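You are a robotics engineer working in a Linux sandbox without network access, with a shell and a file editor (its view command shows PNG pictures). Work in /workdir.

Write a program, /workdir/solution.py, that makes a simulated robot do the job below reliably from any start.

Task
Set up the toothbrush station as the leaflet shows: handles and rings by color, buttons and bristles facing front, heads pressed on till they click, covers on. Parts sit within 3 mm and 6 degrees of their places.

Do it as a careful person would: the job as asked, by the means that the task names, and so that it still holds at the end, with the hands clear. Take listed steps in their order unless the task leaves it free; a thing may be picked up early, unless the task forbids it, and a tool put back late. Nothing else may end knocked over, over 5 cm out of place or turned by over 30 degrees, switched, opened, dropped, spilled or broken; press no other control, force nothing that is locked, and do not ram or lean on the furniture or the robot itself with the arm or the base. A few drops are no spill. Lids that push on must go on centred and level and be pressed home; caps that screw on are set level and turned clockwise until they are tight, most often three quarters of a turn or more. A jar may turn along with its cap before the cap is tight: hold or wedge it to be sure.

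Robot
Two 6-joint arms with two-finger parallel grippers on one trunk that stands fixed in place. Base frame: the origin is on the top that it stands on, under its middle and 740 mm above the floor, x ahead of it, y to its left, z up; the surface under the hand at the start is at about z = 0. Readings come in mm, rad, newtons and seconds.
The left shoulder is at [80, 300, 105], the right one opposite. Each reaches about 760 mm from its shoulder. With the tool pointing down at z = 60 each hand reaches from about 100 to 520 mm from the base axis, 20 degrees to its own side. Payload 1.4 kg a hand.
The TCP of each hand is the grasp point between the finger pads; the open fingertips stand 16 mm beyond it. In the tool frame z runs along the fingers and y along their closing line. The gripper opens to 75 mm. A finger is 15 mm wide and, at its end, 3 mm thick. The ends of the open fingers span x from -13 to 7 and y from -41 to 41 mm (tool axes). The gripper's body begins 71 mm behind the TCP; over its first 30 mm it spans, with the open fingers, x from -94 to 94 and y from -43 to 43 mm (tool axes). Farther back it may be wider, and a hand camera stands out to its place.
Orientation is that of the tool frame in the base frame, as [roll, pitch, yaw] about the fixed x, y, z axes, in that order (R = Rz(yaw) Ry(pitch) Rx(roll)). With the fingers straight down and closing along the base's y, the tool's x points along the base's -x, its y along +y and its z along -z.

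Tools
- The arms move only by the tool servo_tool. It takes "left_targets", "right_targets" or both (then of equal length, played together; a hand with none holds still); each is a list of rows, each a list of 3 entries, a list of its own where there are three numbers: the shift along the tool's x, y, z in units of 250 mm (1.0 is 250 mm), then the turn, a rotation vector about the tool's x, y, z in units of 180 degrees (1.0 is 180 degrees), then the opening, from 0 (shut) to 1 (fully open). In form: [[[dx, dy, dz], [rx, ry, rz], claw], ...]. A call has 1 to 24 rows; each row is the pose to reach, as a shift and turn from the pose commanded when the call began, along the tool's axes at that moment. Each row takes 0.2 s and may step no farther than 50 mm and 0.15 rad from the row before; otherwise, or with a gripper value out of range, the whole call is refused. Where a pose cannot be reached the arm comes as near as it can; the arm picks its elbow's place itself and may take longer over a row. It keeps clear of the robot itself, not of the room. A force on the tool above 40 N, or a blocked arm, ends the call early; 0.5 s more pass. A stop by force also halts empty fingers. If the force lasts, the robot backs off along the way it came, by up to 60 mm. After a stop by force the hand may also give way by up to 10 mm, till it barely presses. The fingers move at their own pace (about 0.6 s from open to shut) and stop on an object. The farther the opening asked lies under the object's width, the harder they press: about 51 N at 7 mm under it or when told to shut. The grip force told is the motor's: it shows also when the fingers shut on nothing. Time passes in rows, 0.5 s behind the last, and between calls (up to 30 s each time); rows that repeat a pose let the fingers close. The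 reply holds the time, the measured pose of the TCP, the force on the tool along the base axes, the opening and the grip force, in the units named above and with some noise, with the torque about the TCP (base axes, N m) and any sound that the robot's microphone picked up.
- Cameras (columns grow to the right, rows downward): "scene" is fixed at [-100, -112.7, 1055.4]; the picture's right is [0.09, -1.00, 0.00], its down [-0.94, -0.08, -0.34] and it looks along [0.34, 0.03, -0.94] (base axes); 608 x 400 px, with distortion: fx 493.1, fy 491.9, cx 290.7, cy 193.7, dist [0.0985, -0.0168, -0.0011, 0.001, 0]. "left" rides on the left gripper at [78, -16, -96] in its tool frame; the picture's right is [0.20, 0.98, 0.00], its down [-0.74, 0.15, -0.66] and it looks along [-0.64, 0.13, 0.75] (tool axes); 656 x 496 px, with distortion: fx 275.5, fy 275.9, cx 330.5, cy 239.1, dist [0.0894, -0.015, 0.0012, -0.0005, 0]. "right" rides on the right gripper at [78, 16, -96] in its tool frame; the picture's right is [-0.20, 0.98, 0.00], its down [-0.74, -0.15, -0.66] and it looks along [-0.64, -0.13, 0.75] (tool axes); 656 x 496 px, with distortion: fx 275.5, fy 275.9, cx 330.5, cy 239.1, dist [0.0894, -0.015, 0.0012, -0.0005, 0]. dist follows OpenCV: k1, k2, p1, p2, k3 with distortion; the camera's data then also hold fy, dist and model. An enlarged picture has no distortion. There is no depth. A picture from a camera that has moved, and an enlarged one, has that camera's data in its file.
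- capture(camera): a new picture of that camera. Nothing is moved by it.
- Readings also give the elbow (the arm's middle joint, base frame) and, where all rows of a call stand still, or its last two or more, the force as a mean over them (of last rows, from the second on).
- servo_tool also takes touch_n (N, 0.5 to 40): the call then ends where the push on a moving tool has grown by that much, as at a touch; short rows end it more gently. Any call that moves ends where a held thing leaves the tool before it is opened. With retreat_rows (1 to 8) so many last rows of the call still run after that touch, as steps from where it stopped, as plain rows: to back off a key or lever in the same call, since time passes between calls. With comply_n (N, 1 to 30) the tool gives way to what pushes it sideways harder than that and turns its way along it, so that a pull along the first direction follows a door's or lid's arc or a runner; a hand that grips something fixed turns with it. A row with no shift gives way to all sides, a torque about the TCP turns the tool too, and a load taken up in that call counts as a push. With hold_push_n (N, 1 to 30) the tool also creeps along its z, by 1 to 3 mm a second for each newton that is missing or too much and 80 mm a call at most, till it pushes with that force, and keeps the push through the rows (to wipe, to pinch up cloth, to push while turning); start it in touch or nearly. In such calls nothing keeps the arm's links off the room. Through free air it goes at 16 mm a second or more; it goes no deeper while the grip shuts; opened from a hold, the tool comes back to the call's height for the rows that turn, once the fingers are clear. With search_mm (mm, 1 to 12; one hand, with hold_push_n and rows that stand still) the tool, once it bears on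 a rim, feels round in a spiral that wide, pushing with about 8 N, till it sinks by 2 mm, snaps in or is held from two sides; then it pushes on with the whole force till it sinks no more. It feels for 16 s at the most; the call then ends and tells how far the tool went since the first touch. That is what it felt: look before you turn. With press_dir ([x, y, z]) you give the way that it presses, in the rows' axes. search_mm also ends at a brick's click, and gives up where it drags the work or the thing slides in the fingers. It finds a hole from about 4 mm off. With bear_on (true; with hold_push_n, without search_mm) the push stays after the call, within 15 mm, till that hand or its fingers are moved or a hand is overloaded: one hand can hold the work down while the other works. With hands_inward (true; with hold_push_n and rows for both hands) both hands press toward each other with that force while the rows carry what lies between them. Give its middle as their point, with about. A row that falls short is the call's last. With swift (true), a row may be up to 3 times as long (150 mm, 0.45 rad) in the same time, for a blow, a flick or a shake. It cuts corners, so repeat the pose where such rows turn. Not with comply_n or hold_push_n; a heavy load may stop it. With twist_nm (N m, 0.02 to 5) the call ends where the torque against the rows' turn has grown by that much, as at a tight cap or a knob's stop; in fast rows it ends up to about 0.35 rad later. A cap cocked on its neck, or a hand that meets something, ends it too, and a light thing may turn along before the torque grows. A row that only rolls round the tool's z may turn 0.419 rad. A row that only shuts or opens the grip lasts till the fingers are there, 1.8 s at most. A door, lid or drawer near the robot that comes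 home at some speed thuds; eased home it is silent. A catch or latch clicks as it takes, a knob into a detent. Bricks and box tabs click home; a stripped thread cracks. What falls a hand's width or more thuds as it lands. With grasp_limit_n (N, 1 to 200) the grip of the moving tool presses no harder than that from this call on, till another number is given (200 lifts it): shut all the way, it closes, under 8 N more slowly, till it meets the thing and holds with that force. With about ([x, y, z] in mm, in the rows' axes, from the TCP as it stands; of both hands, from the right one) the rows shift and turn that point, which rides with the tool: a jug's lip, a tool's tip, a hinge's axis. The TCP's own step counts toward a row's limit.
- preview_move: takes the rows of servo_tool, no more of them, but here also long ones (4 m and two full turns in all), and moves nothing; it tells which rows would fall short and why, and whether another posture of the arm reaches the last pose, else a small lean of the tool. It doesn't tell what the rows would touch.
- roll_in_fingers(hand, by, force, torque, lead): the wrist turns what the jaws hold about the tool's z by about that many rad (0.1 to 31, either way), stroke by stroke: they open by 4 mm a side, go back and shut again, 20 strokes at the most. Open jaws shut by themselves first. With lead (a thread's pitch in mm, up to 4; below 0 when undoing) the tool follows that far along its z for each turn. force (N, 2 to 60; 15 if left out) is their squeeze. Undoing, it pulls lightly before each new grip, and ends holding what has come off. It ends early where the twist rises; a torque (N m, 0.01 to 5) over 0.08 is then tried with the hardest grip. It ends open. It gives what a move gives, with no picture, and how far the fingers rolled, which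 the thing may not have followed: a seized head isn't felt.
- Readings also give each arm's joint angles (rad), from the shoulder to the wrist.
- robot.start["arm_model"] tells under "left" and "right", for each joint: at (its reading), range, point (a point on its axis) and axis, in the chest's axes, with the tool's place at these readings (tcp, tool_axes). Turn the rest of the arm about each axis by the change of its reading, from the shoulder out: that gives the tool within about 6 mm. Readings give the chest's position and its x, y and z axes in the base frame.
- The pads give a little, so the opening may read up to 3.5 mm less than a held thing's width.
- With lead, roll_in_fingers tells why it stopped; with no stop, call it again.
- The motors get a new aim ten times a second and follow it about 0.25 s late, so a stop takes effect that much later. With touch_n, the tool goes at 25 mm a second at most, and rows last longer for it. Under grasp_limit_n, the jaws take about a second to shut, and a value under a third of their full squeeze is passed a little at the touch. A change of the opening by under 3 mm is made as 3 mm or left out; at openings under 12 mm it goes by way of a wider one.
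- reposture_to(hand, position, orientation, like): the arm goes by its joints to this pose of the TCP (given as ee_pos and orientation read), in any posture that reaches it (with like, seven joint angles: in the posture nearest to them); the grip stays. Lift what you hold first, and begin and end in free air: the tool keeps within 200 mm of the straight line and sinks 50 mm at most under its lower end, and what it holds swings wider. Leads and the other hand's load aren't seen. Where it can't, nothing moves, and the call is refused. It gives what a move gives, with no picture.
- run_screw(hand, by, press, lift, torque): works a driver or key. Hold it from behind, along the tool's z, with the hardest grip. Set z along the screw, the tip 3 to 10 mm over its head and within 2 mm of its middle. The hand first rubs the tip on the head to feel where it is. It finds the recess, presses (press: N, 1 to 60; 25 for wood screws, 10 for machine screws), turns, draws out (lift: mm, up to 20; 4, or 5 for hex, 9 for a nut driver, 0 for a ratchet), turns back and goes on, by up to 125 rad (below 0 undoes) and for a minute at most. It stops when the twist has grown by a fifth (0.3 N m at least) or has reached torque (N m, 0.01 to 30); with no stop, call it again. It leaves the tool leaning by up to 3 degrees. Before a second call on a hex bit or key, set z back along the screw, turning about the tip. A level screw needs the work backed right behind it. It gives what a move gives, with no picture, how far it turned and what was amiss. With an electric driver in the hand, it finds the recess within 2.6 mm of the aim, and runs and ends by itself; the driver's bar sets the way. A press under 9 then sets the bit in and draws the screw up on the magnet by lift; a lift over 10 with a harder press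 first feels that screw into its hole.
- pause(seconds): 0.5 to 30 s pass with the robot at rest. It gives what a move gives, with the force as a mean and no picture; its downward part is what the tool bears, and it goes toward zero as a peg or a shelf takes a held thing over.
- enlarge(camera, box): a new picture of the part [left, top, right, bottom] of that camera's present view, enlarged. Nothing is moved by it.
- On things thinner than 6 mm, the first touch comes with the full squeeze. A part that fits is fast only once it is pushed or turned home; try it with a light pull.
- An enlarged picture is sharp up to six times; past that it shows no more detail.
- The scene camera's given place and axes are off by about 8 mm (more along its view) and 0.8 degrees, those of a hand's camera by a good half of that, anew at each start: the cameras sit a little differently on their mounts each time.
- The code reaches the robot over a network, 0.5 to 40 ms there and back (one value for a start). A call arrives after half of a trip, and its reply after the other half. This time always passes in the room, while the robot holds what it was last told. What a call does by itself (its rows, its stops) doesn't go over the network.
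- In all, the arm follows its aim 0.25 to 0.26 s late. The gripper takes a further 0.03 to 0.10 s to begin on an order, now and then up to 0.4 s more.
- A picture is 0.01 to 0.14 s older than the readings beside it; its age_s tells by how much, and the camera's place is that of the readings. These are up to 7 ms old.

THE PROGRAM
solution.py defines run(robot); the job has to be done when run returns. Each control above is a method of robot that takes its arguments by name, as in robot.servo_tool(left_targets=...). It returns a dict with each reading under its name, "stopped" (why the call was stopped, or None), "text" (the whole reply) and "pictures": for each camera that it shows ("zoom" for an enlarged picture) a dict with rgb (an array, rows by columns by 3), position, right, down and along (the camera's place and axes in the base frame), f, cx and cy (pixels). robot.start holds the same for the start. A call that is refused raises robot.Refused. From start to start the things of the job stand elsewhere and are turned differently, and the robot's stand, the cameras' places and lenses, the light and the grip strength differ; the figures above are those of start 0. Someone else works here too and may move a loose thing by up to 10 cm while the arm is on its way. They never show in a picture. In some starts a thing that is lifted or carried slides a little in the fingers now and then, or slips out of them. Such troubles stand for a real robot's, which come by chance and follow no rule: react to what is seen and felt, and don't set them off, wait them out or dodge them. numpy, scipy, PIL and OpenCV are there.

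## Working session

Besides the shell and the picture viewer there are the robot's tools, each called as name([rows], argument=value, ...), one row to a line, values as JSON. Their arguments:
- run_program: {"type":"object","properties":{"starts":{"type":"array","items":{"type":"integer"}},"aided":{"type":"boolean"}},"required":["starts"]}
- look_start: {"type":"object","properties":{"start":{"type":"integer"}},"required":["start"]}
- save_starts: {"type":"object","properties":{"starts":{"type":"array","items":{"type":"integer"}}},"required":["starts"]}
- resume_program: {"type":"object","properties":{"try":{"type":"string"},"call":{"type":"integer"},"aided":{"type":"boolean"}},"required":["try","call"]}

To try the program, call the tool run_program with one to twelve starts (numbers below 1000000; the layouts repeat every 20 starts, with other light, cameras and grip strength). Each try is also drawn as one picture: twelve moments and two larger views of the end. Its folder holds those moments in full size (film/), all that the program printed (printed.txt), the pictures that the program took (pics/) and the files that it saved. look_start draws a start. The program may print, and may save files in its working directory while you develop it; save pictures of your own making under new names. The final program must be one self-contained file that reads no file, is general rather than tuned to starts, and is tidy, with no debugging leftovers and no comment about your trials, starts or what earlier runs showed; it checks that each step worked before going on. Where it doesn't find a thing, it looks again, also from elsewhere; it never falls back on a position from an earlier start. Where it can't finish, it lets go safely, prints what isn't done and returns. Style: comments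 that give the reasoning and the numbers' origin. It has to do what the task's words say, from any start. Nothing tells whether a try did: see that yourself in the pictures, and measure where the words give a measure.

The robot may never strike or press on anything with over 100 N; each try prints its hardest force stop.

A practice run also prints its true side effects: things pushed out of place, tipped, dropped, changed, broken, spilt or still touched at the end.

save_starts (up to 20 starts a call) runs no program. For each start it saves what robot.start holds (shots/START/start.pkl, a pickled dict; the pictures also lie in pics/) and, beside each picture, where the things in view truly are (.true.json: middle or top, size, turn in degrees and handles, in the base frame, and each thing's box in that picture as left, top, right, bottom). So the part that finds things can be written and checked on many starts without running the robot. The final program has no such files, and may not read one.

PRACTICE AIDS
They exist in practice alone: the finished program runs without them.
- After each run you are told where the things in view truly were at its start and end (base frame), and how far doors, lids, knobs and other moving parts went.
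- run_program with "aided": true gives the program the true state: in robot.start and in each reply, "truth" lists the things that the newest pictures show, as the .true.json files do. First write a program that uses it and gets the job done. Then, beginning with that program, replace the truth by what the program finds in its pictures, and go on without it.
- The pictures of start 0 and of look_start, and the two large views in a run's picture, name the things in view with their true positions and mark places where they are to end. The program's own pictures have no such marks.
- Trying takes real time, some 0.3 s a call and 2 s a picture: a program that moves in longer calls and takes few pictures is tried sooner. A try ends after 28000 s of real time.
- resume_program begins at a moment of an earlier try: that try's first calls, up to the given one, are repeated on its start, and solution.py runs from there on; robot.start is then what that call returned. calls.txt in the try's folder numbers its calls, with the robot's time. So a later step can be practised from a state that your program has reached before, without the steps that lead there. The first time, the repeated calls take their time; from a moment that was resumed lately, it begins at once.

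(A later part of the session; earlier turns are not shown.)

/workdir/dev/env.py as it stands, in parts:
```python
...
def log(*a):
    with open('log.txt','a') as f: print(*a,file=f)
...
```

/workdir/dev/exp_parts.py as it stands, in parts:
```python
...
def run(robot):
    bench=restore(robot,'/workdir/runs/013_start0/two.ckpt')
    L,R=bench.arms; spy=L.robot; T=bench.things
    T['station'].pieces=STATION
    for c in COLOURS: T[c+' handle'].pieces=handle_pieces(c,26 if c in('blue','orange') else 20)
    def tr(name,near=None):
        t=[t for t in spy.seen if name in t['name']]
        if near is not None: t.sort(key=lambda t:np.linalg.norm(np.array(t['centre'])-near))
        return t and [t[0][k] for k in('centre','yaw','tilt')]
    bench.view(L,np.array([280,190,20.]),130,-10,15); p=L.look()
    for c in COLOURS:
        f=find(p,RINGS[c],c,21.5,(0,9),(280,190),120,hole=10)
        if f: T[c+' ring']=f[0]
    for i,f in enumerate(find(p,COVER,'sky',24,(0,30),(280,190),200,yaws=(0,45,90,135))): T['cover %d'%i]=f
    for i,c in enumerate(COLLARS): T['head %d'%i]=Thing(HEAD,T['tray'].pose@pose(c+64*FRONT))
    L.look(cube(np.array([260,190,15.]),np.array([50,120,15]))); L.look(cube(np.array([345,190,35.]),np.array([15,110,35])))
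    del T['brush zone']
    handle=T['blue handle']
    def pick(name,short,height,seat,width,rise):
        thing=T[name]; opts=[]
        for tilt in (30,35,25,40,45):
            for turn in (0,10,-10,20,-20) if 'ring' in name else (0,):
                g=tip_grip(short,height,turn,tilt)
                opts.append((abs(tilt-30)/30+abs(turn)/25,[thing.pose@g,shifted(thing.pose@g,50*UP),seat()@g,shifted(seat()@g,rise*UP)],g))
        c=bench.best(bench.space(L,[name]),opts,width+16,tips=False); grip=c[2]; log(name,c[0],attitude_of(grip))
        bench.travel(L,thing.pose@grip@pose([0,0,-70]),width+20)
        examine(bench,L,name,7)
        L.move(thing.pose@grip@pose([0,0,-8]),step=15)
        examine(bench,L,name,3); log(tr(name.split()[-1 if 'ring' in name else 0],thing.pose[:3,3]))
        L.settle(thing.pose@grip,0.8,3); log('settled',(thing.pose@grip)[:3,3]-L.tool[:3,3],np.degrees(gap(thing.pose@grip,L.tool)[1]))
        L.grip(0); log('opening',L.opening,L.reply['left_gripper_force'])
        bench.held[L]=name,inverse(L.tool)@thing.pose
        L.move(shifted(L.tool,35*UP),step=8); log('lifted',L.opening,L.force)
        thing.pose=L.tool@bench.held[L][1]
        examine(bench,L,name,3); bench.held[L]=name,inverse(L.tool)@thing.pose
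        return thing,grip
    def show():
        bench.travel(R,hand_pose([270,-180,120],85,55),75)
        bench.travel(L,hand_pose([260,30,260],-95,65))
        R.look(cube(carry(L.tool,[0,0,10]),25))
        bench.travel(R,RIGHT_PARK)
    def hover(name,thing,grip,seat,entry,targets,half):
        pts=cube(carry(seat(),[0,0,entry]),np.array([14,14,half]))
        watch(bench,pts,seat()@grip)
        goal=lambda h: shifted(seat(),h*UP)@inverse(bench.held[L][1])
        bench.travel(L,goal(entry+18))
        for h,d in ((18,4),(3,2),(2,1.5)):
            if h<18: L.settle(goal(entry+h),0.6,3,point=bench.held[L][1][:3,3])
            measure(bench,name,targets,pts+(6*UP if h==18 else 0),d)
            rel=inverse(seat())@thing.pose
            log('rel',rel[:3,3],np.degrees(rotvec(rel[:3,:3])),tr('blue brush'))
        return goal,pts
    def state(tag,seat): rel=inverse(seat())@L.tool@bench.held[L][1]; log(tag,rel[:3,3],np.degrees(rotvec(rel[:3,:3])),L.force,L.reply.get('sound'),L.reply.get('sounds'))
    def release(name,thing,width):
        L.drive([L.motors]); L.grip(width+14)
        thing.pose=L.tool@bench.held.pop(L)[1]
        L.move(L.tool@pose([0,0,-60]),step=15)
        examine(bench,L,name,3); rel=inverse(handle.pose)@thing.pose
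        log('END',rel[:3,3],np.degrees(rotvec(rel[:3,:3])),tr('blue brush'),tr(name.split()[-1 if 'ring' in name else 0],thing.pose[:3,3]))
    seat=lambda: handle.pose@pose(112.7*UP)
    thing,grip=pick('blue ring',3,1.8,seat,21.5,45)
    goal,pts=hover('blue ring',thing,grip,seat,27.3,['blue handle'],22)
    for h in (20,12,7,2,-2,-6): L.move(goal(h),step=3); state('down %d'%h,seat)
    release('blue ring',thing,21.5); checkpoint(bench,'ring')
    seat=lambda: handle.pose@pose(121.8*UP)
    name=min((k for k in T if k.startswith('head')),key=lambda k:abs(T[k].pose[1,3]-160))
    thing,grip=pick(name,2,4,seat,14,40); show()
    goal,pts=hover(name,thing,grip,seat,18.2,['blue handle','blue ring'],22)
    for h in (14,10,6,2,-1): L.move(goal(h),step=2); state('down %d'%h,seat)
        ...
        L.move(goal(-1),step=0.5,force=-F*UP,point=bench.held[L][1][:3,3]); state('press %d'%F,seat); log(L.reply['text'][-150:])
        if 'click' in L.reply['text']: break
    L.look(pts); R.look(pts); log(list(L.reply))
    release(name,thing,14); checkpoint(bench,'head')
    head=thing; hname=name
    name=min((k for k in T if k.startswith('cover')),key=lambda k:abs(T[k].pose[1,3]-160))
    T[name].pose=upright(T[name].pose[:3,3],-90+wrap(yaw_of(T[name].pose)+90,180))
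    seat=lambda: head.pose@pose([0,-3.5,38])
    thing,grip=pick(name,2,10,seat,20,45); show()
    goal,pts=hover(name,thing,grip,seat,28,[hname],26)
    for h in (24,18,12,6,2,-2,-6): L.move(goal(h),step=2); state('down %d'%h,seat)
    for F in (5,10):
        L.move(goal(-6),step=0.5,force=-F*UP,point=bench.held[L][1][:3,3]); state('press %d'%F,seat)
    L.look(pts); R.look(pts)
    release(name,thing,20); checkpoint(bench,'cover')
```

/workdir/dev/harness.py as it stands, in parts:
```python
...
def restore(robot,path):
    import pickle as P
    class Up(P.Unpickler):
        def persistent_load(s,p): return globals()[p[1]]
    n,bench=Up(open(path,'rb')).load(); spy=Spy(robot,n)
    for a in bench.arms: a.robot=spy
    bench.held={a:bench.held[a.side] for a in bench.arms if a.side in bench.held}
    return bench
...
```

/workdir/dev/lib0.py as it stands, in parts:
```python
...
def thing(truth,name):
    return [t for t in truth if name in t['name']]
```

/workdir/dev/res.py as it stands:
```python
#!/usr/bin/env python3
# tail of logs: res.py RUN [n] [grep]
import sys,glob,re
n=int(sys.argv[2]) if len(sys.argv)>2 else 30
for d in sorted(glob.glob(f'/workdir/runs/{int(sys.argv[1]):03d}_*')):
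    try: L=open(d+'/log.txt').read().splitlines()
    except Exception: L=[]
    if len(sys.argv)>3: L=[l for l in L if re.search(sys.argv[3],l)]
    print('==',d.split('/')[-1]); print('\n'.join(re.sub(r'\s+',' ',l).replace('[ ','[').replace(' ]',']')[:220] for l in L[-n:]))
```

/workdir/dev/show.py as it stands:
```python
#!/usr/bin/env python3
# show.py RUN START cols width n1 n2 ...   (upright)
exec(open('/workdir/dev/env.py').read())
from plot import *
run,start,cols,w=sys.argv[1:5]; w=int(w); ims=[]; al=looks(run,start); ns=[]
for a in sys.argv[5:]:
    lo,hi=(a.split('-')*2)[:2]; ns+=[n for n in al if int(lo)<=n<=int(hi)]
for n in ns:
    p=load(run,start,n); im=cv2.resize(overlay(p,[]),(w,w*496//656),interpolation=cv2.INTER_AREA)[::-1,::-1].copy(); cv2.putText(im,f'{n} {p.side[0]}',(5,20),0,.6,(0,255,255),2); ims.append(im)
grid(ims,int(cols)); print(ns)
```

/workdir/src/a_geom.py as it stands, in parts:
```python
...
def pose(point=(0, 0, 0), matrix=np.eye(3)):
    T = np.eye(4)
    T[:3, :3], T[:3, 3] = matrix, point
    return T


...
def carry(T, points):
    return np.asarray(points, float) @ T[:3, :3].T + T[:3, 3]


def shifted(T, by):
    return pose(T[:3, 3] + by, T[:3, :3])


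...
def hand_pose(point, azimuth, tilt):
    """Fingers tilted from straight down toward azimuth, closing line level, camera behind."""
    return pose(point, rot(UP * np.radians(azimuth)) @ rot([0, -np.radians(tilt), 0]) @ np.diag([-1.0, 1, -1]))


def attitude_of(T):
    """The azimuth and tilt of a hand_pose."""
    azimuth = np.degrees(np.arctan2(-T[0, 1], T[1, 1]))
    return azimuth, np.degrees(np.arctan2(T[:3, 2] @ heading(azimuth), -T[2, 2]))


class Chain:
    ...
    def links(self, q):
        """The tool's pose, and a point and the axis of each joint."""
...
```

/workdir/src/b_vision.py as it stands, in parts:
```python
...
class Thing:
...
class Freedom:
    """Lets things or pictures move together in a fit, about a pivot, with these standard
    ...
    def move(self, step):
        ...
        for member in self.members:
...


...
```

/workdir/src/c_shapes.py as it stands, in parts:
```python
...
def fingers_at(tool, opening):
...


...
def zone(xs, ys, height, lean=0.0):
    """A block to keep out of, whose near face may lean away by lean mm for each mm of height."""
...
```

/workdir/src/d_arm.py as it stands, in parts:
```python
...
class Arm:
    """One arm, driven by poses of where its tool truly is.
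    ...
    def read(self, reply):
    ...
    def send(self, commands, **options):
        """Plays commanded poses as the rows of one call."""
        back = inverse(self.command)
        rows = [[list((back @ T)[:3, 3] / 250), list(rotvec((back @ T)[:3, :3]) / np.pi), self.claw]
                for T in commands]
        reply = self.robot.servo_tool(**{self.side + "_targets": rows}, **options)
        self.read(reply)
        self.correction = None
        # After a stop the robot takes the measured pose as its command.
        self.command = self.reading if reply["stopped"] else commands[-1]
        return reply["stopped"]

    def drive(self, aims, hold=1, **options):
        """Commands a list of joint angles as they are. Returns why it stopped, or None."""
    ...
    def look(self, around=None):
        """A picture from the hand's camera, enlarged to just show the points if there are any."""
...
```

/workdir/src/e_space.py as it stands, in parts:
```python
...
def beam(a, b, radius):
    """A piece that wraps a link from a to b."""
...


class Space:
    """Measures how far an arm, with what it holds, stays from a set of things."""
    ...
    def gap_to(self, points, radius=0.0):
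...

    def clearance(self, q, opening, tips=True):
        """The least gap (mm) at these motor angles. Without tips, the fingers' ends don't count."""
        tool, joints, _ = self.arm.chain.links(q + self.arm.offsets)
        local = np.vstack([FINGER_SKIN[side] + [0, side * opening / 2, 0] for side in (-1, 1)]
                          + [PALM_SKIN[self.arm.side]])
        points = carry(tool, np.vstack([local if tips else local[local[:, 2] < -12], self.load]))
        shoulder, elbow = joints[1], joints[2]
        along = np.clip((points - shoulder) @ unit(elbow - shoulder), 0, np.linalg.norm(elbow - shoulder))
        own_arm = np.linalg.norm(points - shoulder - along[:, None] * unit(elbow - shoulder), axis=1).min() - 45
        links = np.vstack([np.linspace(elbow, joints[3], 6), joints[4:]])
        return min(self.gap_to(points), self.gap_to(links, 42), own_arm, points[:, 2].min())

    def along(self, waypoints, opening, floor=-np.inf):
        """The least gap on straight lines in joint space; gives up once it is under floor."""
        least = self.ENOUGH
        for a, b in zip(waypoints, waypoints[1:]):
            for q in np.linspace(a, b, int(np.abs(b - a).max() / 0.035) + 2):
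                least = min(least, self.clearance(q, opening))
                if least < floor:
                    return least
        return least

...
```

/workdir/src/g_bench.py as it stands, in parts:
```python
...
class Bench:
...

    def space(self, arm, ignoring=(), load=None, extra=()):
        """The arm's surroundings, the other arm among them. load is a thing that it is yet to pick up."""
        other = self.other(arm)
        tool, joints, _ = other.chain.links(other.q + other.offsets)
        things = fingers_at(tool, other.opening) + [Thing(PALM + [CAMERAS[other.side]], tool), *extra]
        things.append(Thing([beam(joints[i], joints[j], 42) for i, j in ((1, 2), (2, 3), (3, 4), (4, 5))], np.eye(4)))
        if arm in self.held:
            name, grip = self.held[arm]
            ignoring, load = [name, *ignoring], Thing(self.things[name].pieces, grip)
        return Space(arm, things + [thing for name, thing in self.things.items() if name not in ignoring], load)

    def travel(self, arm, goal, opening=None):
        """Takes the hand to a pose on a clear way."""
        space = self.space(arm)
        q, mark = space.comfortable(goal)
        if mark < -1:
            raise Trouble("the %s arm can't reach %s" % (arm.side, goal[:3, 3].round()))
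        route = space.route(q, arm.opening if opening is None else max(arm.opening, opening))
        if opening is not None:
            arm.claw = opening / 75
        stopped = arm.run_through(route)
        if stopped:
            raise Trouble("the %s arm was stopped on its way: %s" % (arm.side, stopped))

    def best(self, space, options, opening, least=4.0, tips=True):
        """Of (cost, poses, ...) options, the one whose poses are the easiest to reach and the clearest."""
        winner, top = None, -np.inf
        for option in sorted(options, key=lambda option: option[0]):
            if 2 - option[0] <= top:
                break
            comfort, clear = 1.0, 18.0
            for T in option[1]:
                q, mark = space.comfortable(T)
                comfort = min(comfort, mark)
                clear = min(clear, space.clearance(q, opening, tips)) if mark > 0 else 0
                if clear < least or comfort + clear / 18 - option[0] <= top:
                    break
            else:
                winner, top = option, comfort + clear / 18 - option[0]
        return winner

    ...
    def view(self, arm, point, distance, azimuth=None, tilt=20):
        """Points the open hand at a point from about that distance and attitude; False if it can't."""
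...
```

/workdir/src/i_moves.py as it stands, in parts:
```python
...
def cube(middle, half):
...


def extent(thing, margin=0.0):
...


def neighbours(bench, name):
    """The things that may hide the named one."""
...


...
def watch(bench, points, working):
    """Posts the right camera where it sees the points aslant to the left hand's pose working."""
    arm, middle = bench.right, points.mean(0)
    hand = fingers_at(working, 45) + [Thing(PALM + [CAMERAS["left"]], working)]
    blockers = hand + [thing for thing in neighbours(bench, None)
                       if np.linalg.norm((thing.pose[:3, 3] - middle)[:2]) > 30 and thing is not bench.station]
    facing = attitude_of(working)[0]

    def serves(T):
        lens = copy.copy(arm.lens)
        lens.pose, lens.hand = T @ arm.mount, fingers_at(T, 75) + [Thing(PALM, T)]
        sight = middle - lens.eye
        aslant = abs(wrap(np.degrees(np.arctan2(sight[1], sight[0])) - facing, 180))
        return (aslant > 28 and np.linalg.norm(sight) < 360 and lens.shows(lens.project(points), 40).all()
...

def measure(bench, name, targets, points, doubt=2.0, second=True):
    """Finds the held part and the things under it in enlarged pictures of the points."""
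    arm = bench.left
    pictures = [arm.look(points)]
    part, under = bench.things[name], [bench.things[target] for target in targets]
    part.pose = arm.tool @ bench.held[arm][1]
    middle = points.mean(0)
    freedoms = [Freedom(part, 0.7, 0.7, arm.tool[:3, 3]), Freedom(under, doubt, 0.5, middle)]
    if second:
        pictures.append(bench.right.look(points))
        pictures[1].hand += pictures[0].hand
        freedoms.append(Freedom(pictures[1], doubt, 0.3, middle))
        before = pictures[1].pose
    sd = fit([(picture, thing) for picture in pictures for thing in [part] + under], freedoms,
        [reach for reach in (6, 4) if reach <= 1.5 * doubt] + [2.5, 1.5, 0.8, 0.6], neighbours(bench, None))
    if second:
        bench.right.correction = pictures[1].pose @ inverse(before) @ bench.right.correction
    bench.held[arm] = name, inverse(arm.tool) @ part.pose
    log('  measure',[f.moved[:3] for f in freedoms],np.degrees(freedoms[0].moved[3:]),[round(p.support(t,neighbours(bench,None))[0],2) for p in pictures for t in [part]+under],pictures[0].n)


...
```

```bash
cd /workdir; cat > solution.py <<'E'
exec(open('/workdir/dev/env.py').read())
@guarded
def run(robot):
    b=restore(robot,'/workdir/runs/013_start0/two.ckpt'); L=b.left; del b.things['brush zone']
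    b.things['z']=zone((200,360),(80,300),36)
    def st(tag): log(tag,'cmd',L.command[:3,3],np.round(attitude_of(L.command)),'read',L.reading[:3,3],np.round(attitude_of(L.reading)),L.motors,L.force,'|',[l for l in L.reply['text'].splitlines() if not l.startswith(('left_','right_','chest','clock'))])
    G=hand_pose([280.5,223.6,22.2],0,45)
    b.travel(L,G@pose([0,0,-70]),42); st('pre')
    for d in (55,40,25): L.move(G@pose([0,0,-d]),step=15); st('in')
    L.send([L.command]); st('zero')
    L.move(shifted(L.tool,60*UP)); st('up')
    b.travel(L,hand_pose([300,300,190],0,30)); st('free')
    L.send([shifted(L.command,[-20*i,0,-10*i]) for i in range(1,7)]); st('into base')
    L.send([L.command]); st('zero')
    L.send([shifted(L.command,[20*i,0,10*i]) for i in range(1,7)]); st('back')
E
```

```text
(no output)
```

resume_program(try="013_start0", call=151, aided=true)

```text
start 0: the program ran to its end; ended at 229 s after 10 calls; force stops 0; side effects: none; picture: runs/018_start0/film.png
truly, at the start (base frame, mm): toothbrush station middle [306.0, -97.0, 18.0], turned -84.0 degrees; drip insert middle [236.0, -435.0, 12.0], turned -101.0 degrees; rinsing tumbler middle [318.0, -518.0, 40.0], turned -101.0 degrees; travel toothpaste middle [345.0, -385.0, 47.0], turned -101.0 degrees; floss pot middle [332.0, -450.0, 21.0], turned -101.0 degrees; blue brush handle middle [403.0, 160.0, 74.0], turned -90.0 degrees; blue name ring middle [282.0, 220.0, 9.0], turned -90.0 degrees; bristle cover middle [222.0, 265.0, 19.0], turned 28.0 degrees; pink brush handle middle [403.0, 280.0, 74.0], turned -90.0 degrees; pink name ring middle [282.0, 100.0, 9.0], turned -90.0 degrees; bristle cover middle [225.0, 220.0, 19.0], turned -90.0 degrees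; green brush handle middle [403.0, 100.0, 74.0], turned -90.0 degrees; green name ring middle [282.0, 280.0, 9.0], turned -90.0 degrees; bristle cover middle [225.0, 160.0, 19.0], turned -90.0 degrees; orange brush handle middle [403.0, 220.0, 74.0], turned -90.0 degrees; orange name ring middle [282.0, 160.0, 9.0], turned -90.0 degrees
truly, at the end (base frame, mm): toothbrush station middle [209.0, -20.0, 18.0], turned 179.0 degrees; drip insert middle [236.0, -435.0, 12.0], turned -101.0 degrees; rinsing tumbler middle [318.0, -518.0, 40.0], turned -101.0 degrees; travel toothpaste middle [345.0, -385.0, 47.0], turned -101.0 degrees; floss pot middle [332.0, -450.0, 21.0], turned -101.0 degrees; blue brush handle middle [304.0, -61.0, 82.0], turned 177.0 degrees; blue name ring middle [282.0, 220.0, 9.0], turned -90.0 degrees; bristle cover middle [222.0, 265.0, 19.0], turned 28.0 degrees; pink brush handle middle [403.0, 280.0, 74.0], turned -90.0 degrees; pink name ring middle [282.0, 100.0, 9.0], turned -90.0 degrees; bristle cover middle [225.0, 220.0, 19.0], turned -90.0 degrees; green brush handle middle [403.0, 100.0, 74.0], turned -90.0 degrees; green name ring middle [282.0, 280.0, 9.0], turned -90.0 degrees; bristle cover middle [225.0, 160.0, 19.0], turned -90.0 degrees; orange brush handle middle [113.0, -57.0, 82.0], turned 177.0 degrees; orange name ring middle [282.0, 160.0, 9.0], turned -90.0 degrees
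```

```bash
cd /workdir; tr -s ' ' < runs/018_start0/log.txt | cut -c1-520
```

```text
pre cmd [229.3 230.13 65.38] [ 2. 46.] read [227. 227.6 68.8] [ 1. 45.] [ 0.74 -0.88 2.67 0.74 2.08 0.59] [ 0.3 -1.7 1.9] | ["left joints allow a turn about the tool's z of: [0.175, -1.571]"]
in cmd [234.1 228.47 45.77] [-0. 42.] read [231.2 229.2 56.3] [ 1. 43.] [ 0.7 -0.83 2.7 0.68 2.05 0.55] [-1.8 -1.3 2.8] | ["left hand out of reach, approached as far as the arm can: row 2 (row 2: the arm would meet the robot's body; short by 5.0 mm and 0.0 rad)", "left joints allow a turn about the tool's z of: [0.175, -1.571]"]
in cmd [244.14 228.91 33.83] [-0. 42.] read [231.5 228.7 56.4] [ 0. 43.] [ 0.7 -0.83 2.7 0.67 2.05 0.55] [-0.9 -1. 2.8] | ["left hand out of reach, approached as far as the arm can: row 1 (row 1: the arm would meet the robot's body; short by 7.0 mm and 0.017 rad)", "left joints allow a turn about the tool's z of: [0.175, -1.571]"]
in cmd [252.82 230.39 19.78] [-1. 41.] read [230.3 226.6 56.4] [-0. 43.] [ 0.71 -0.83 2.7 0.68 2.05 0.55] [-1.2 0.6 1.6] | ["left hand out of reach, approached as far as the arm can: row 2 (row 2: the arm would meet the robot's body; short by 8.0 mm and 0.0 rad)", "left joints allow a turn about the tool's z of: [0.175, -1.571]"]
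zero cmd [252.82 230.39 19.78] [-1. 41.] read [230.3 226.7 56.3] [-0. 43.] [ 0.71 -0.83 2.7 0.68 2.05 0.55] [-0.3 -1. 2.4] | ["left joints allow a turn about the tool's z of: [0.175, -1.571]"]
up cmd [232.85 243.09 111.36] [-1. 38.] read [206.8 238.3 135.7] [-1. 38.] [ 0.74 -0.81 2.33 1.12 2.04 0.58] [ 2. 2.4 -2.2] | ["left joints allow a turn about the tool's z of: [0.349, -1.571]"]
free cmd [293.92 301.48 182.32] [-1. 26.] read [258.3 299.7 206.3] [ 0. 24.] [ 0.01 -0.44 1.85 1.31 1.58 0.01] [-2.2 -1.4 -3. ] | ["left joints allow a turn about the tool's z of: [2.269, -2.269]"]
into base cmd [173.92 301.48 122.32] [-1. 26.] read [154.1 300.5 157.4] [ 0. 28.] [ 0.01 -0.95 2.21 1.39 1.58 0.01] [ 0.4 -2.6 2.7] | ["left joints allow a turn about the tool's z of: [1.047, -1.047]"]
zero cmd [173.92 301.48 122.32] [-1. 26.] read [153.1 300.6 156.9] [ 0. 28.] [ 0.01 -0.95 2.21 1.4 1.58 0.01] [ 0.6 -2. 2.1] | ["left joints allow a turn about the tool's z of: [1.047, -1.047]"]
back cmd [293.92 301.48 182.32] [-1. 26.] read [258.5 300.7 206.2] [ 0. 24.] [ 0. -0.44 1.85 1.31 1.58 0.01] [-1.8 -0.5 -3.2] | ["left joints allow a turn about the tool's z of: [2.269, -2.269]"]
```

```bash
cd /workdir
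python - <<'E'
p='/workdir/src/d_arm.py'; s=open(p).read()
s=s.replace('''        return reply["stopped"]

    def drive''','''        if "out of reach" in reply["text"]:
            # A row that falls short leaves the command at some pose on the way: set it anew.
            self.command = self.reading
            self.read(self.robot.reposture_to(hand=self.side, position=reply[self.side + "_ee_pos"],
                                              orientation=reply[self.side + "_orientation"],
                                              like=reply[self.side + "_joint angles"]))
            return "out of reach"
        return reply["stopped"]

    def drive''')
open(p,'w').write(s)
p='/workdir/src/e_space.py'; s=open(p).read()
old=s[s.index("        shoulder, elbow = joints[1], joints[2]"):s.index("    def along(")]
new='''        links = np.vstack([np.linspace(joints[2], joints[3], 6), joints[4:]])
        camera = carry(tool, CAMERAS[self.arm.side].middle)
        return min(self.gap_to(points), self.gap_to(links, 42), self.own_gap(tool), camera[2] - 29)

    def own_gap(self, tool):
        """How far the hand stays from where the robot stops it to spare its own shoulder and foot plate.

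        The limits are fitted to what preview_move tells, and widened by the 8 mm that commands lead."""
        camera, palm = carry(tool, [CAMERAS[self.arm.side].middle, [-36, 0, -39]]) - self.arm.chain.base
        return min(np.linalg.norm(camera - np.clip(camera, 0, [0, 0, 95])) - 83,
                   np.linalg.norm(palm - np.clip(palm, 0, [0, 0, 110])) - 140,
                   np.linalg.norm(camera - np.clip(camera, [-25, -100, 0], [45, 100, 35])) - 41)

'''
s=s.replace(old,new)
s=s.replace("        return min(self.gap_to(points), self.gap_to(links, 42), self.own_gap(tool), camera[2] - 29)","        return min(self.gap_to(points), self.gap_to(links, 42), self.own_gap(tool) + 4, camera[2] - 29, points[:, 2].min() + 12)")
s=s.replace("def clearance(self, q, opening, tips=True):","def clearance(self, q, opening):").replace(" Without tips, the fingers' ends don't count.","")
s=s.replace("np.vstack([local if tips else local[local[:, 2] < -12], self.load])","np.vstack([local, self.load])")
open(p,'w').write(s)
p='/workdir/src/g_bench.py'; s=open(p).read()
s=s.replace("def best(self, space, options, opening, least=4.0, tips=True):","def best(self, space, options, opening, least=4.0):").replace("space.clearance(q, opening, tips)","space.clearance(q, opening)")
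old=s[s.index("    def space(self"):s.index("    def travel(")]
new='''    def space(self, arm, ignoring=(), extra=(), alone=False):
        """The arm's surroundings, the other arm among them unless that is yet to make way."""
        other = self.other(arm)
        tool, joints, _ = other.chain.links(other.q + other.offsets)
        things, load = list(extra), None
        if not alone:
            things += fingers_at(tool, other.opening) + [Thing(PALM + [CAMERAS[other.side]], tool)]
            things.append(Thing([beam(joints[i], joints[i + 1], 42) for i in range(1, 5)], np.eye(4)))
        if arm in self.held:
            name, grip = self.held[arm]
            ignoring, load = [name, *ignoring], Thing(self.things[name].pieces, grip)
        ignoring = [arm.side + " base", *ignoring]
        return Space(arm, things + [thing for name, thing in self.things.items() if name not in ignoring], load)

'''
s=s.replace(old,new)
open(p,'w').write(s)
p='/workdir/src/i_moves.py'; s=open(p).read()
s=s.replace('''    blockers = hand + [thing for thing in neighbours(bench, None)
                       if''','''    blockers = [thing for thing in neighbours(bench, None)
                if''')
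s=s.replace('''def measure(bench, name, targets, points, doubt=2.0, second=True):
    """Finds the held part and the things under it in enlarged pictures of the points."""
    arm = bench.left
    pictures = [arm.look(points)]
    part, under = bench.things[name], [bench.things[target] for target in targets]
    part.pose = arm.tool @ bench.held[arm][1]
    middle = points.mean(0)
    freedoms = [Freedom(part, 0.7, 0.7, arm.tool[:3, 3]), Freedom(under, doubt, 0.5, middle)]
''','''def measure(bench, name, targets, points, doubt=2.0, loose=0.7):
    """Finds the held part and the things under it in enlarged pictures of the points."""
    arm, second = bench.left, bench.right.correction is not None
    pictures = [arm.look(points)]
    part, under = bench.things[name], [bench.things[target] for target in targets]
    part.pose = arm.tool @ bench.held[arm][1]
    middle = points.mean(0)
    freedoms = [Freedom(part, loose, 1.5 * loose, arm.tool[:3, 3]), Freedom(under, doubt, 0.5, middle)]
''')
open(p,'w').write(s)
s=open('/workdir/dev/exp_parts.py').read()
s=s.replace("opts.append((abs(tilt-30)/30+abs(turn)/25,[thing.pose@g,shifted(thing.pose@g,50*UP),","opts.append((abs(tilt-28)/30+abs(turn)/25,[thing.pose@g,shifted(thing.pose@g,75*UP),").replace("for tilt in (30,35,25,40,45):","for tilt in (20,24,28,32,36,40):")
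s=s.replace("bench.space(L,[name]),opts,width+16,tips=False)","bench.space(L,[name,'blue handle','blue ring',*skip],alone=True),opts,width+16)").replace("def pick(name,short,height,seat,width,rise):","def pick(name,short,height,seat,width,rise,skip=()):")
s=s.replace("bench.travel(L,thing.pose@grip@pose([0,0,-70]),width+20)","bench.travel(L,shifted(thing.pose@grip,(75 if 'head' in name else 50)*UP),width+18)")
s=s.replace("L.move(thing.pose@grip@pose([0,0,-8]),step=15)","L.move(shifted(thing.pose@grip,14*UP),step=15)")
s=s.replace("pick(name,2,10,seat,20,45)","pick(name,2,10,seat,20,45,[hname])").replace("pick('blue ring',3,1.8,","pick('blue ring',3,1.2,")
s=s.replace("    L.look(cube(np.array([260,190,15.]),np.array([50,120,15]))); L.look(cube(np.array([345,190,35.]),np.array([15,110,35])))\n","")
s=s.replace("watch(bench,pts,seat()@grip)","watch(bench,carry(seat(),[[0,0,entry-half],[0,0,entry+half]]),seat()@grip)")
s=s.replace("measure(bench,name,targets,pts+(6*UP if h==18 else 0),d)","measure(bench,name,targets,np.vstack([pts,extent(Thing(thing.pieces,L.tool@bench.held[L][1]),3)]) if h==18 else pts,d,2 if h==18 else .7)")
s=s.replace("    bench.view(L,np.array([280,190,20.]),130,-10,15); p=L.look()","""    bench.view(L,np.array([280,190,20.]),130,-10,15)
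    a=L.reply; log('before',L.command[:3,3],L.reading[:3,3]); L.command=L.reading; L.read(spy.reposture_to(hand='left',position=a['left_ee_pos'],orientation=a['left_orientation'],like=a['left_joint angles'])); log('reposture',L.reading[:3,3],L.reply['clock']-a['clock'],L.reply['text'][-200:])
    G=L.tool
    for d in (20,-20,0): L.move(shifted(G,d*np.ones(3))); log('err',L.tool[:3,3]-G[:3,3]-d)
    p=L.look()""")
open('/workdir/solution.py','w').write(s)
E
python -c "exec(open('/workdir/solution.py').read())"
```

```text
(no output)
```

resume_program(try="013_start0", call=151, aided=true)

```text
start 0: the program ran to its end; ended at 442 s after 137 calls; force stops 0; side effects: none; picture: runs/019_start0/film.png
truly, at the start (base frame, mm): toothbrush station middle [306.0, -97.0, 18.0], turned -84.0 degrees; drip insert middle [236.0, -435.0, 12.0], turned -101.0 degrees; rinsing tumbler middle [318.0, -518.0, 40.0], turned -101.0 degrees; travel toothpaste middle [345.0, -385.0, 47.0], turned -101.0 degrees; floss pot middle [332.0, -450.0, 21.0], turned -101.0 degrees; blue brush handle middle [403.0, 160.0, 74.0], turned -90.0 degrees; blue name ring middle [282.0, 220.0, 9.0], turned -90.0 degrees; bristle cover middle [222.0, 265.0, 19.0], turned 28.0 degrees; pink brush handle middle [403.0, 280.0, 74.0], turned -90.0 degrees; pink name ring middle [282.0, 100.0, 9.0], turned -90.0 degrees; bristle cover middle [225.0, 220.0, 19.0], turned -90.0 degrees; green brush handle middle [403.0, 100.0, 74.0], turned -90.0 degrees; green name ring middle [282.0, 280.0, 9.0], turned -90.0 degrees; bristle cover middle [225.0, 160.0, 19.0], turned -90.0 degrees; orange brush handle middle [403.0, 220.0, 74.0], turned -90.0 degrees; orange name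 ring middle [282.0, 160.0, 9.0], turned -90.0 degrees
truly, at the end (base frame, mm): toothbrush station middle [209.0, -20.0, 18.0], turned 179.0 degrees; drip insert middle [236.0, -435.0, 12.0], turned -101.0 degrees; rinsing tumbler middle [318.0, -518.0, 40.0], turned -101.0 degrees; travel toothpaste middle [345.0, -385.0, 47.0], turned -101.0 degrees; floss pot middle [332.0, -450.0, 21.0], turned -101.0 degrees; blue brush handle middle [303.0, -61.0, 82.0], turned 171.0 degrees; blue name ring middle [303.0, -62.0, 129.0], turned 163.0 degrees; bristle cover middle [222.0, 266.0, 19.0], turned 27.0 degrees; pink brush handle middle [403.0, 280.0, 74.0], turned -90.0 degrees; pink name ring middle [282.0, 101.0, 9.0], turned -90.0 degrees; bristle cover middle [225.0, 221.0, 19.0], turned -90.0 degrees; green brush handle middle [403.0, 100.0, 74.0], turned -90.0 degrees; green name ring middle [282.0, 281.0, 9.0], turned -90.0 degrees; bristle cover middle [285.0, -205.0, 11.0], turned -108.0 degrees; orange brush handle middle [113.0, -57.0, 82.0], turned 177.0 degrees; orange name ring middle [282.0, 161.0, 9.0], turned -90.0 degrees
```

```bash
cd /workdir; python dev/res.py 19 130 '^(?!  find)'
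```

```text
== 019_start0
before [221.8 210.9 138.12] [227.3 203. 140.5]
reposture [227.2 202.3 140.6] 0.8000000000000114 ht_joint angles: [0.422, -0.091, 0.0, 1.958, 1.211, 0.822, -1.401]
right_elbow: [57.1, -302.1, 367.9]
chest position: [-0.0, 0.0, 105.0]
chest axes: [[1.0, 0.0, 0.0], [0.0, 1.0, 0.0], [0.0, 0.0, 1.0]]
err [1.27 -0.77 -2.48]
err [0.89 -1.91 -0.54]
err [-0.01 -0.14 -2.17]
blue ring 0.0 (np.float64(90.0), np.float64(28.0))
 examine blue ring [291.61 222.34 3.38] -89.5 0.3 moved [3.08 -0.33 -0.75] (0.7897727272727273, 176) [1.01 0.15 0.85 0.59 0.6 4.52] 159
 examine blue ring [291.97 221.17 2.36] -90.0 0.3 moved [0.37 -1.17 -1.02] (0.906832298136646, 161) [1.06 0.15 0.58 0.56 0.55 4.62] 161
[[282.0, 220.0, 9.0], -90.0, 0]
settled [0.52 -0.31 0.09] 0.7348715691891982
opening 20.3 50.9
lifted 20.3 [1.4 0.6 -2.5]
 examine blue ring [297.38 223.01 34.81] -89.4 0.3 moved [6.26 1.49 -2.44] (0.6809815950920245, 163) [1.13 0.21 0.5 0.63 0.61 4.85] 165
 post 157 (0.0, array([235.94, -150.91, 237.25]), (np.float64(43.641469491717814), np.float64(44.0)))
 correction [-0.3 0.49 0.68] [-0.03 0.09 -0.] (0.9756097793579102, 41) 167
 measure [array([0.35, 3.29, 2.33]), array([1.04, -2.59, -2.68]), array([-1.14, 0.37, -1.98])] [1.83 1.29 0.21] [0.77, 0.83, 0.74, 0.94] 170
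rel [0.59 -7.23 54.29] [-0.87 -0.25 -0.21] [[304.0, -61.0, 82.0], 177.0, 0]
 measure [array([-0. , 0.08, 0.06]), array([-0.21, 0.06, 0.95]), array([-0.32, 0.33, 0.83])] [0.09 0.06 0.02] [0.72, 0.88, 0.75, 0.98] 175
rel [-1.82 -0.93 28.71] [-0.01 -0.11 0.33] [[304.0, -61.0, 82.0], 177.0, 0]
 measure [array([-0.01, 0.14, 0.08]), array([0.08, 0.01, 0.18]), array([-0.01, 0.07, 0.18])] [0.15 -0.08 0.03] [0.74, 0.86, 0.75, 0.97] 180
rel [-0.02 0.3 29.43] [-0.06 0.1 0.09] [[304.0, -61.0, 82.0], 177.0, 0]
down 20 [-0.82 -0.31 20.32] [0.02 0.1 0.35] [3.7 -4.2 3.2] None None
down 12 [-1.32 -0.54 11.45] [-0.03 0.06 0.42] [4.4 -4.4 3.1] None None
down 7 [-1.08 1.24 10.11] [0.45 0.42 0.35] [4.3 -4.8 3.2] None None
down 2 [-3.31 4.01 9.41] [1.24 1.31 -0.04] [2.9 -1.4 9.6] None None
down -2 [-4.38 4.63 9.13] [1.78 1.66 -0.11] [-0.6 -1.7 8.6] None None
down -6 [-4.92 4.97 8.75] [2.04 1.84 -0.08] [0.4 -2. 12.] None None
 examine blue ring [319.09 -64.43 135.57] 178.3 3.3 moved [-2.4 0.76 0.6] (0.10344827586206896, 145) [0.57 1.8 1.07 0.66 0.69 4.96] 191
END [-4.43 5.94 123.19] [2.48 1.82 -0.11] [[304.0, -61.0, 82.0], 176.0, 0] [[303.0, -60.0, 129.0], 166.0, 0]
CHECKPOINT ring call 191 clock None {'servo_tool': (27, 92), 'reposture_to': (1, 1), 'capture': (1, 1), 'enlarge': (11, 9)} cpu 5
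head 2 0.13333333333333333 (np.float64(90.0), np.float64(32.0))
 examine head 2 [353.93 161.78 1.14] -86.2 0.2 moved [6.55 -0.49 -2.86] (0.6550061702728271, 425) [0.55 0.11 0.53 0.15 0.44 0.81] 193
 examine head 2 [352.86 160.6 2.13] -83.0 0.2 moved [-1.08 -1.19 0.99] (0.7253478649185925, 410) [0.33 0.12 0.08 0.17 0.5 0.76] 195
[]
settled [0.29 -0.51 1.23] 0.5256119539027255
opening 13.0 51.6
lifted 13.0 [0.1 1. -3.7]
 examine head 2 [351.9 160.93 37.56] -86.2 0.3 moved [-0.64 0.14 0.26] (0.6978618470888174, 263) [0.33 0.21 0.09 0.33 0.54 0.91] 201
 post 156 (0.0, array([236.74, -153.24, 235.68]), (np.float64(43.63884320761065), np.float64(44.0)))
 correction [-0.74 0.51 1.64] [-0.01 -0.01 0.] (1.0, 60) 209
 measure [array([0.36, -0.18, -0.07]), array([-0.78, 0.44, -0.41]), array([0.23, 1.58, -2.41])] [0.2 -0.75 -2.05] [0.72, 0.47, 0.08, 0.91, 0.59, 0.04] 211
rel [-2.39 0.69 36.24] [-0.13 0.69 -2.02] [[304.0, -61.0, 82.0], 176.0, 0]
 measure [array([0.04, 0.07, 0.11]), array([0.19, 0.44, -0.36]), array([-0.06, 0.06, 0.06])] [-0.16 -0.15 -0.01] [0.94, 0.3, 0.12, 0.96, 0.57, 0.05] 216
rel [-1.05 -1.09 18.02] [-0.45 0.09 0.46] [[304.0, -61.0, 82.0], 176.0, 0]
 measure [array([-0.18, 0.09, -0.01]), array([-0.48, -0.03, 0.22]), array([-0.48, 0.26, 0.14])] [-0.24 -0.29 -0.05] [0.9, 0.36, 0.16, 0.92, 0.59, 0.03] 221
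rel [-1.6 -0.03 21.61] [0.44 0.56 -0.25] [[304.0, -61.0, 82.0], 176.0, 0]
down 14 [-2.01 3.57 18.89] [0.88 0.83 0.02] [3.8 -3.3 3.8] None None
down 10 [-4.27 4.19 18.26] [1.57 1.34 0.35] [2.4 -3. 4.7] None None
down 6 [-8.45 8.09 18.08] [2.5 2.29 0.31] [2.4 -1.7 10.6] None None
down 2 [-10.06 9.5 17.57] [3.01 2.98 -0.03] [2.2 -1.2 12.3] None None
down -1 [-10.73 10.33 17.24] [3.48 3.37 -0.03] [1.5 -0.7 13.2] None None
press 5 [-4.55 4.55 4.44] [1.51 1.74 -0.52] [0.9 0.2 15.] None None
 turn about the tool's z of: [1.396, -2.618]
chest position: [-0.0, 0.0, 105.0]
chest axes: [[1.0, 0.0, 0.0002], [0.0, 1.0, 0.0], [-0.0002, 0.0, 1.0]]
press 10 [-1.83 2.29 2.76] [0.17 0.21 0.] [-2.7 4.1 12.4] None None
 turn about the tool's z of: [1.571, -2.618]
chest position: [-0.0, 0.0, 105.0]
chest axes: [[1.0, 0.0, 0.0001], [0.0, 1.0, 0.0], [-0.0001, 0.0, 1.0]]
press 15 [0.61 -0.93 0.78] [0.52 0.64 0.04] [1.5 -1. 17.4] None None
 turn about the tool's z of: [1.571, -2.618]
chest position: [-0.0, 0.0, 105.0]
chest axes: [[1.0, 0.0, 0.0002], [0.0, 1.0, 0.0], [-0.0002, 0.0, 1.0]]
press 20 [-0.6 0.46 -5.27] [-1.09 -0.49 0.04] [-1.2 2.3 20.7] None None
the tool's z of: [1.571, -2.618]
chest position: [-0.0, 0.0, 105.0]
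chest axes: [[1.0, 0.0, 0.0002], [0.0, 1.0, 0.0], [-0.0002, 0.0, 1.0]]
heard: snap
press 25 [1.44 -3.19 -10.35] [-0.82 -0.37 0.15] [1. -1.5 24.1] None None
 turn about the tool's z of: [1.571, -2.618]
chest position: [-0.0, 0.0, 105.0]
chest axes: [[1.0, 0.0, 0.0002], [0.0, 1.0, 0.0], [-0.0002, 0.0, 1.0]]
press 30 [-0.19 -1.89 -11.5] [-1.82 -1.31 0.31] [-2.2 3.3 26.4] None None
bout the tool's z of: [1.571, -2.618]
chest position: [-0.0, 0.0, 105.0]
chest axes: [[1.0, 0.0, 0.0003], [0.0, 1.0, -0.0001], [-0.0003, 0.0001, 1.0]]
['stopped', 'text', 'clock', 'left_ee_pos', 'left_orientation', 'left_wrist_force', 'left_moment', 'left_opening', 'left_gripper_force', 'left_joint angles', 'left_elbow', 'right_ee_pos', 'right_orientation', 'right_wris
 examine head 2 [316.52 -63.22 131.38] 176.6 1.0 moved [-0.86 -1.71 -1.26] (0.8458941578865051, 338) [0.2 1.17 0.39 0.56 0.2 0.74] 240
END [-0.56 4.98 120.17] [-0.01 -0.92 -2.08] [[304.0, -61.0, 82.0], 172.0, 0] []
CHECKPOINT head call 240 clock None {'servo_tool': (62, 307), 'reposture_to': (1, 1), 'capture': (1, 1), 'enlarge': (25, 23)} cpu 10
cover 3 0.4 (np.float64(90.0), np.float64(40.0))
 examine cover 3 [240.89 160.19 0.73] -89.1 0.1 moved [7.27 -2.77 -3.34] (0.9145299145299145, 117) [0.74 0.2 0.43 0.34 0.67 0.92] 242
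 examine cover 3 [244.82 159.17 1.53] -89.7 0.4 moved [3.93 -1.01 0.8] (0.5601273119381407, 127) [0.95 0.29 0.25 0.42 0.61 1.31] 244
[[242.0, 160.0, 19.0], -89.0, 0]
settled [-0.93 1.38 -0.78] 0.4144539622494586
opening 18.8 51.2
lifted 18.8 [1.3 0.8 -3.7]
 examine cover 3 [239.22 161.48 36.9] -93.5 0.4 moved [0.06 -1.45 2.13] (0.40933295993962504, 68) [1.2 0.28 0.26 0.6 0.67 1.84] 250
 post 158 (0.0, array([234.04, -150.93, 281.28]), (np.float64(41.554951950132484), np.float64(44.0)))
 correction [0. 0. -0.] [0. 0. 0.] (0.0, 0) 257
 measure [array([0.49, -0.78, 1.62]), array([-0.14, -0.61, -1.62]), array([-1.54, -1.92, -4.17])] [-0.83 3.61 0.94] [0.34, 0.79, 0.1, 0.56] 259
rel [3.25 -1.44 48.34] [0.65 -3.84 1.24] [[304.0, -61.0, 82.0], 172.0, 0]
 measure [array([-1.34, -0.27, 0.36]), array([-0.96, 0.6 , 1.38]), array([0.23, 0.22, 0.81])] [-0.17 0.65 -0.56] [0.29, 0.79, 0.08, 0.7] 264
rel [2.35 0.67 27.27] [0.11 -1.03 -0.99] [[303.0, -61.0, 82.0], 172.0, 0]
 measure [array([-0.84, -0.26, -0.29]), array([0.18, 0. , 0.78]), array([-1.41, 1.39, -0.16])] [0.1 0.58 -0.11] [0.19, 0.18, 0.18, 0.61] 269
rel [-0.63 0.28 26.85] [-0.17 -0.26 0.05] [[305.0, -61.0, 82.0], 172.0, 1]
down 24 [1.06 1.07 27.3] [0.51 0.33 0.] [5.3 -2.7 4.6] None None
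down 18 [-1.52 2.07 27.11] [1.28 1.11 0.14] [4.1 -3.6 5.4] None None
down 12 [-6.99 7.54 26.41] [2.7 2.47 0.2] [0.2 -1.3 7.8] None None
down 6 [-13.19 14.36 25.75] [4.21 3.96 -0.16] [1.4 -2.3 10.6] None None
down 2 [-14.85 17.17 24.89] [5.02 4.62 -0.56] [-0.9 -0.5 9.1] None None
down -2 [-15.89 18.85 24.32] [5.77 5.28 -0.76] [0.1 -1.8 12.6] None None
down -6 [-16.3 19.56 23.66] [6.07 5.36 -0.55] [1.4 -1.6 13.6] None None
press 5 [-7.27 4.99 -12.59] [0.27 0.41 0.75] [-0.3 -3.9 10.8] None None
press 10 [0.96 0.79 -13.21] [-0.38 -1.1 -0.03] [-1.9 -3.1 2.] None None
 examine cover 3 [319.14 -66.98 161.43] 175.4 1.7 moved [0.83 0.07 -0.02] (0.1, 100) [0.47 2.17 1.28 0.7 0.68 3.39] 288
END [-2.4 8.76 150.24] [1.01 -1.39 -2.2] [[303.0, -61.0, 82.0], 171.0, 1] [[285.0, -205.0, 11.0], -108.0, 90]
CHECKPOINT cover call 288 clock None {'servo_tool': (96, 527), 'reposture_to': (1, 1), 'capture': (1, 1), 'enlarge': (39, 36)} cpu 14
```

```bash
cd /workdir; stat -c '%n %y' runs/012_start*/{log.txt,solution.py,film.png} | cut -c1-70; for s in 14 0 2; do ls -l --time-style=full-iso runs/012_start$s/looks | sed -n '2p;$p' | awk '{print $7,$9}'; done; python dev/show.py 19 0 4 480 204 205 206 221 222 235 236 252-255 259 260 269 270 283 284
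```

```text
runs/012_start0/log.txt 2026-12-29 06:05:11.346774975 +0000
runs/012_start14/log.txt 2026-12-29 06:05:49.285349602 +0000
runs/012_start2/log.txt 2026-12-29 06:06:12.525350582 +0000
runs/012_start0/solution.py 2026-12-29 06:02:55.608941768 +0000
runs/012_start14/solution.py 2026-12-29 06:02:56.209696388 +0000
runs/012_start2/solution.py 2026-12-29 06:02:56.068080536 +0000
runs/012_start0/film.png 1970-01-01 00:00:00.000000000 +0000
runs/012_start14/film.png 1970-01-01 00:00:00.000000000 +0000
runs/012_start2/film.png 1970-01-01 00:00:00.000000000 +0000
06:03:01.214655327 0003.pkl
06:05:46.971814576 0077.pkl
06:03:01.956249208 0003.pkl
06:05:09.510382302 0053.pkl
06:03:01.387646491 0003.pkl
06:06:10.150020844 0079.pkl
[205, 221, 222, 235, 236, 253, 259, 260, 269, 270, 283, 284]
```

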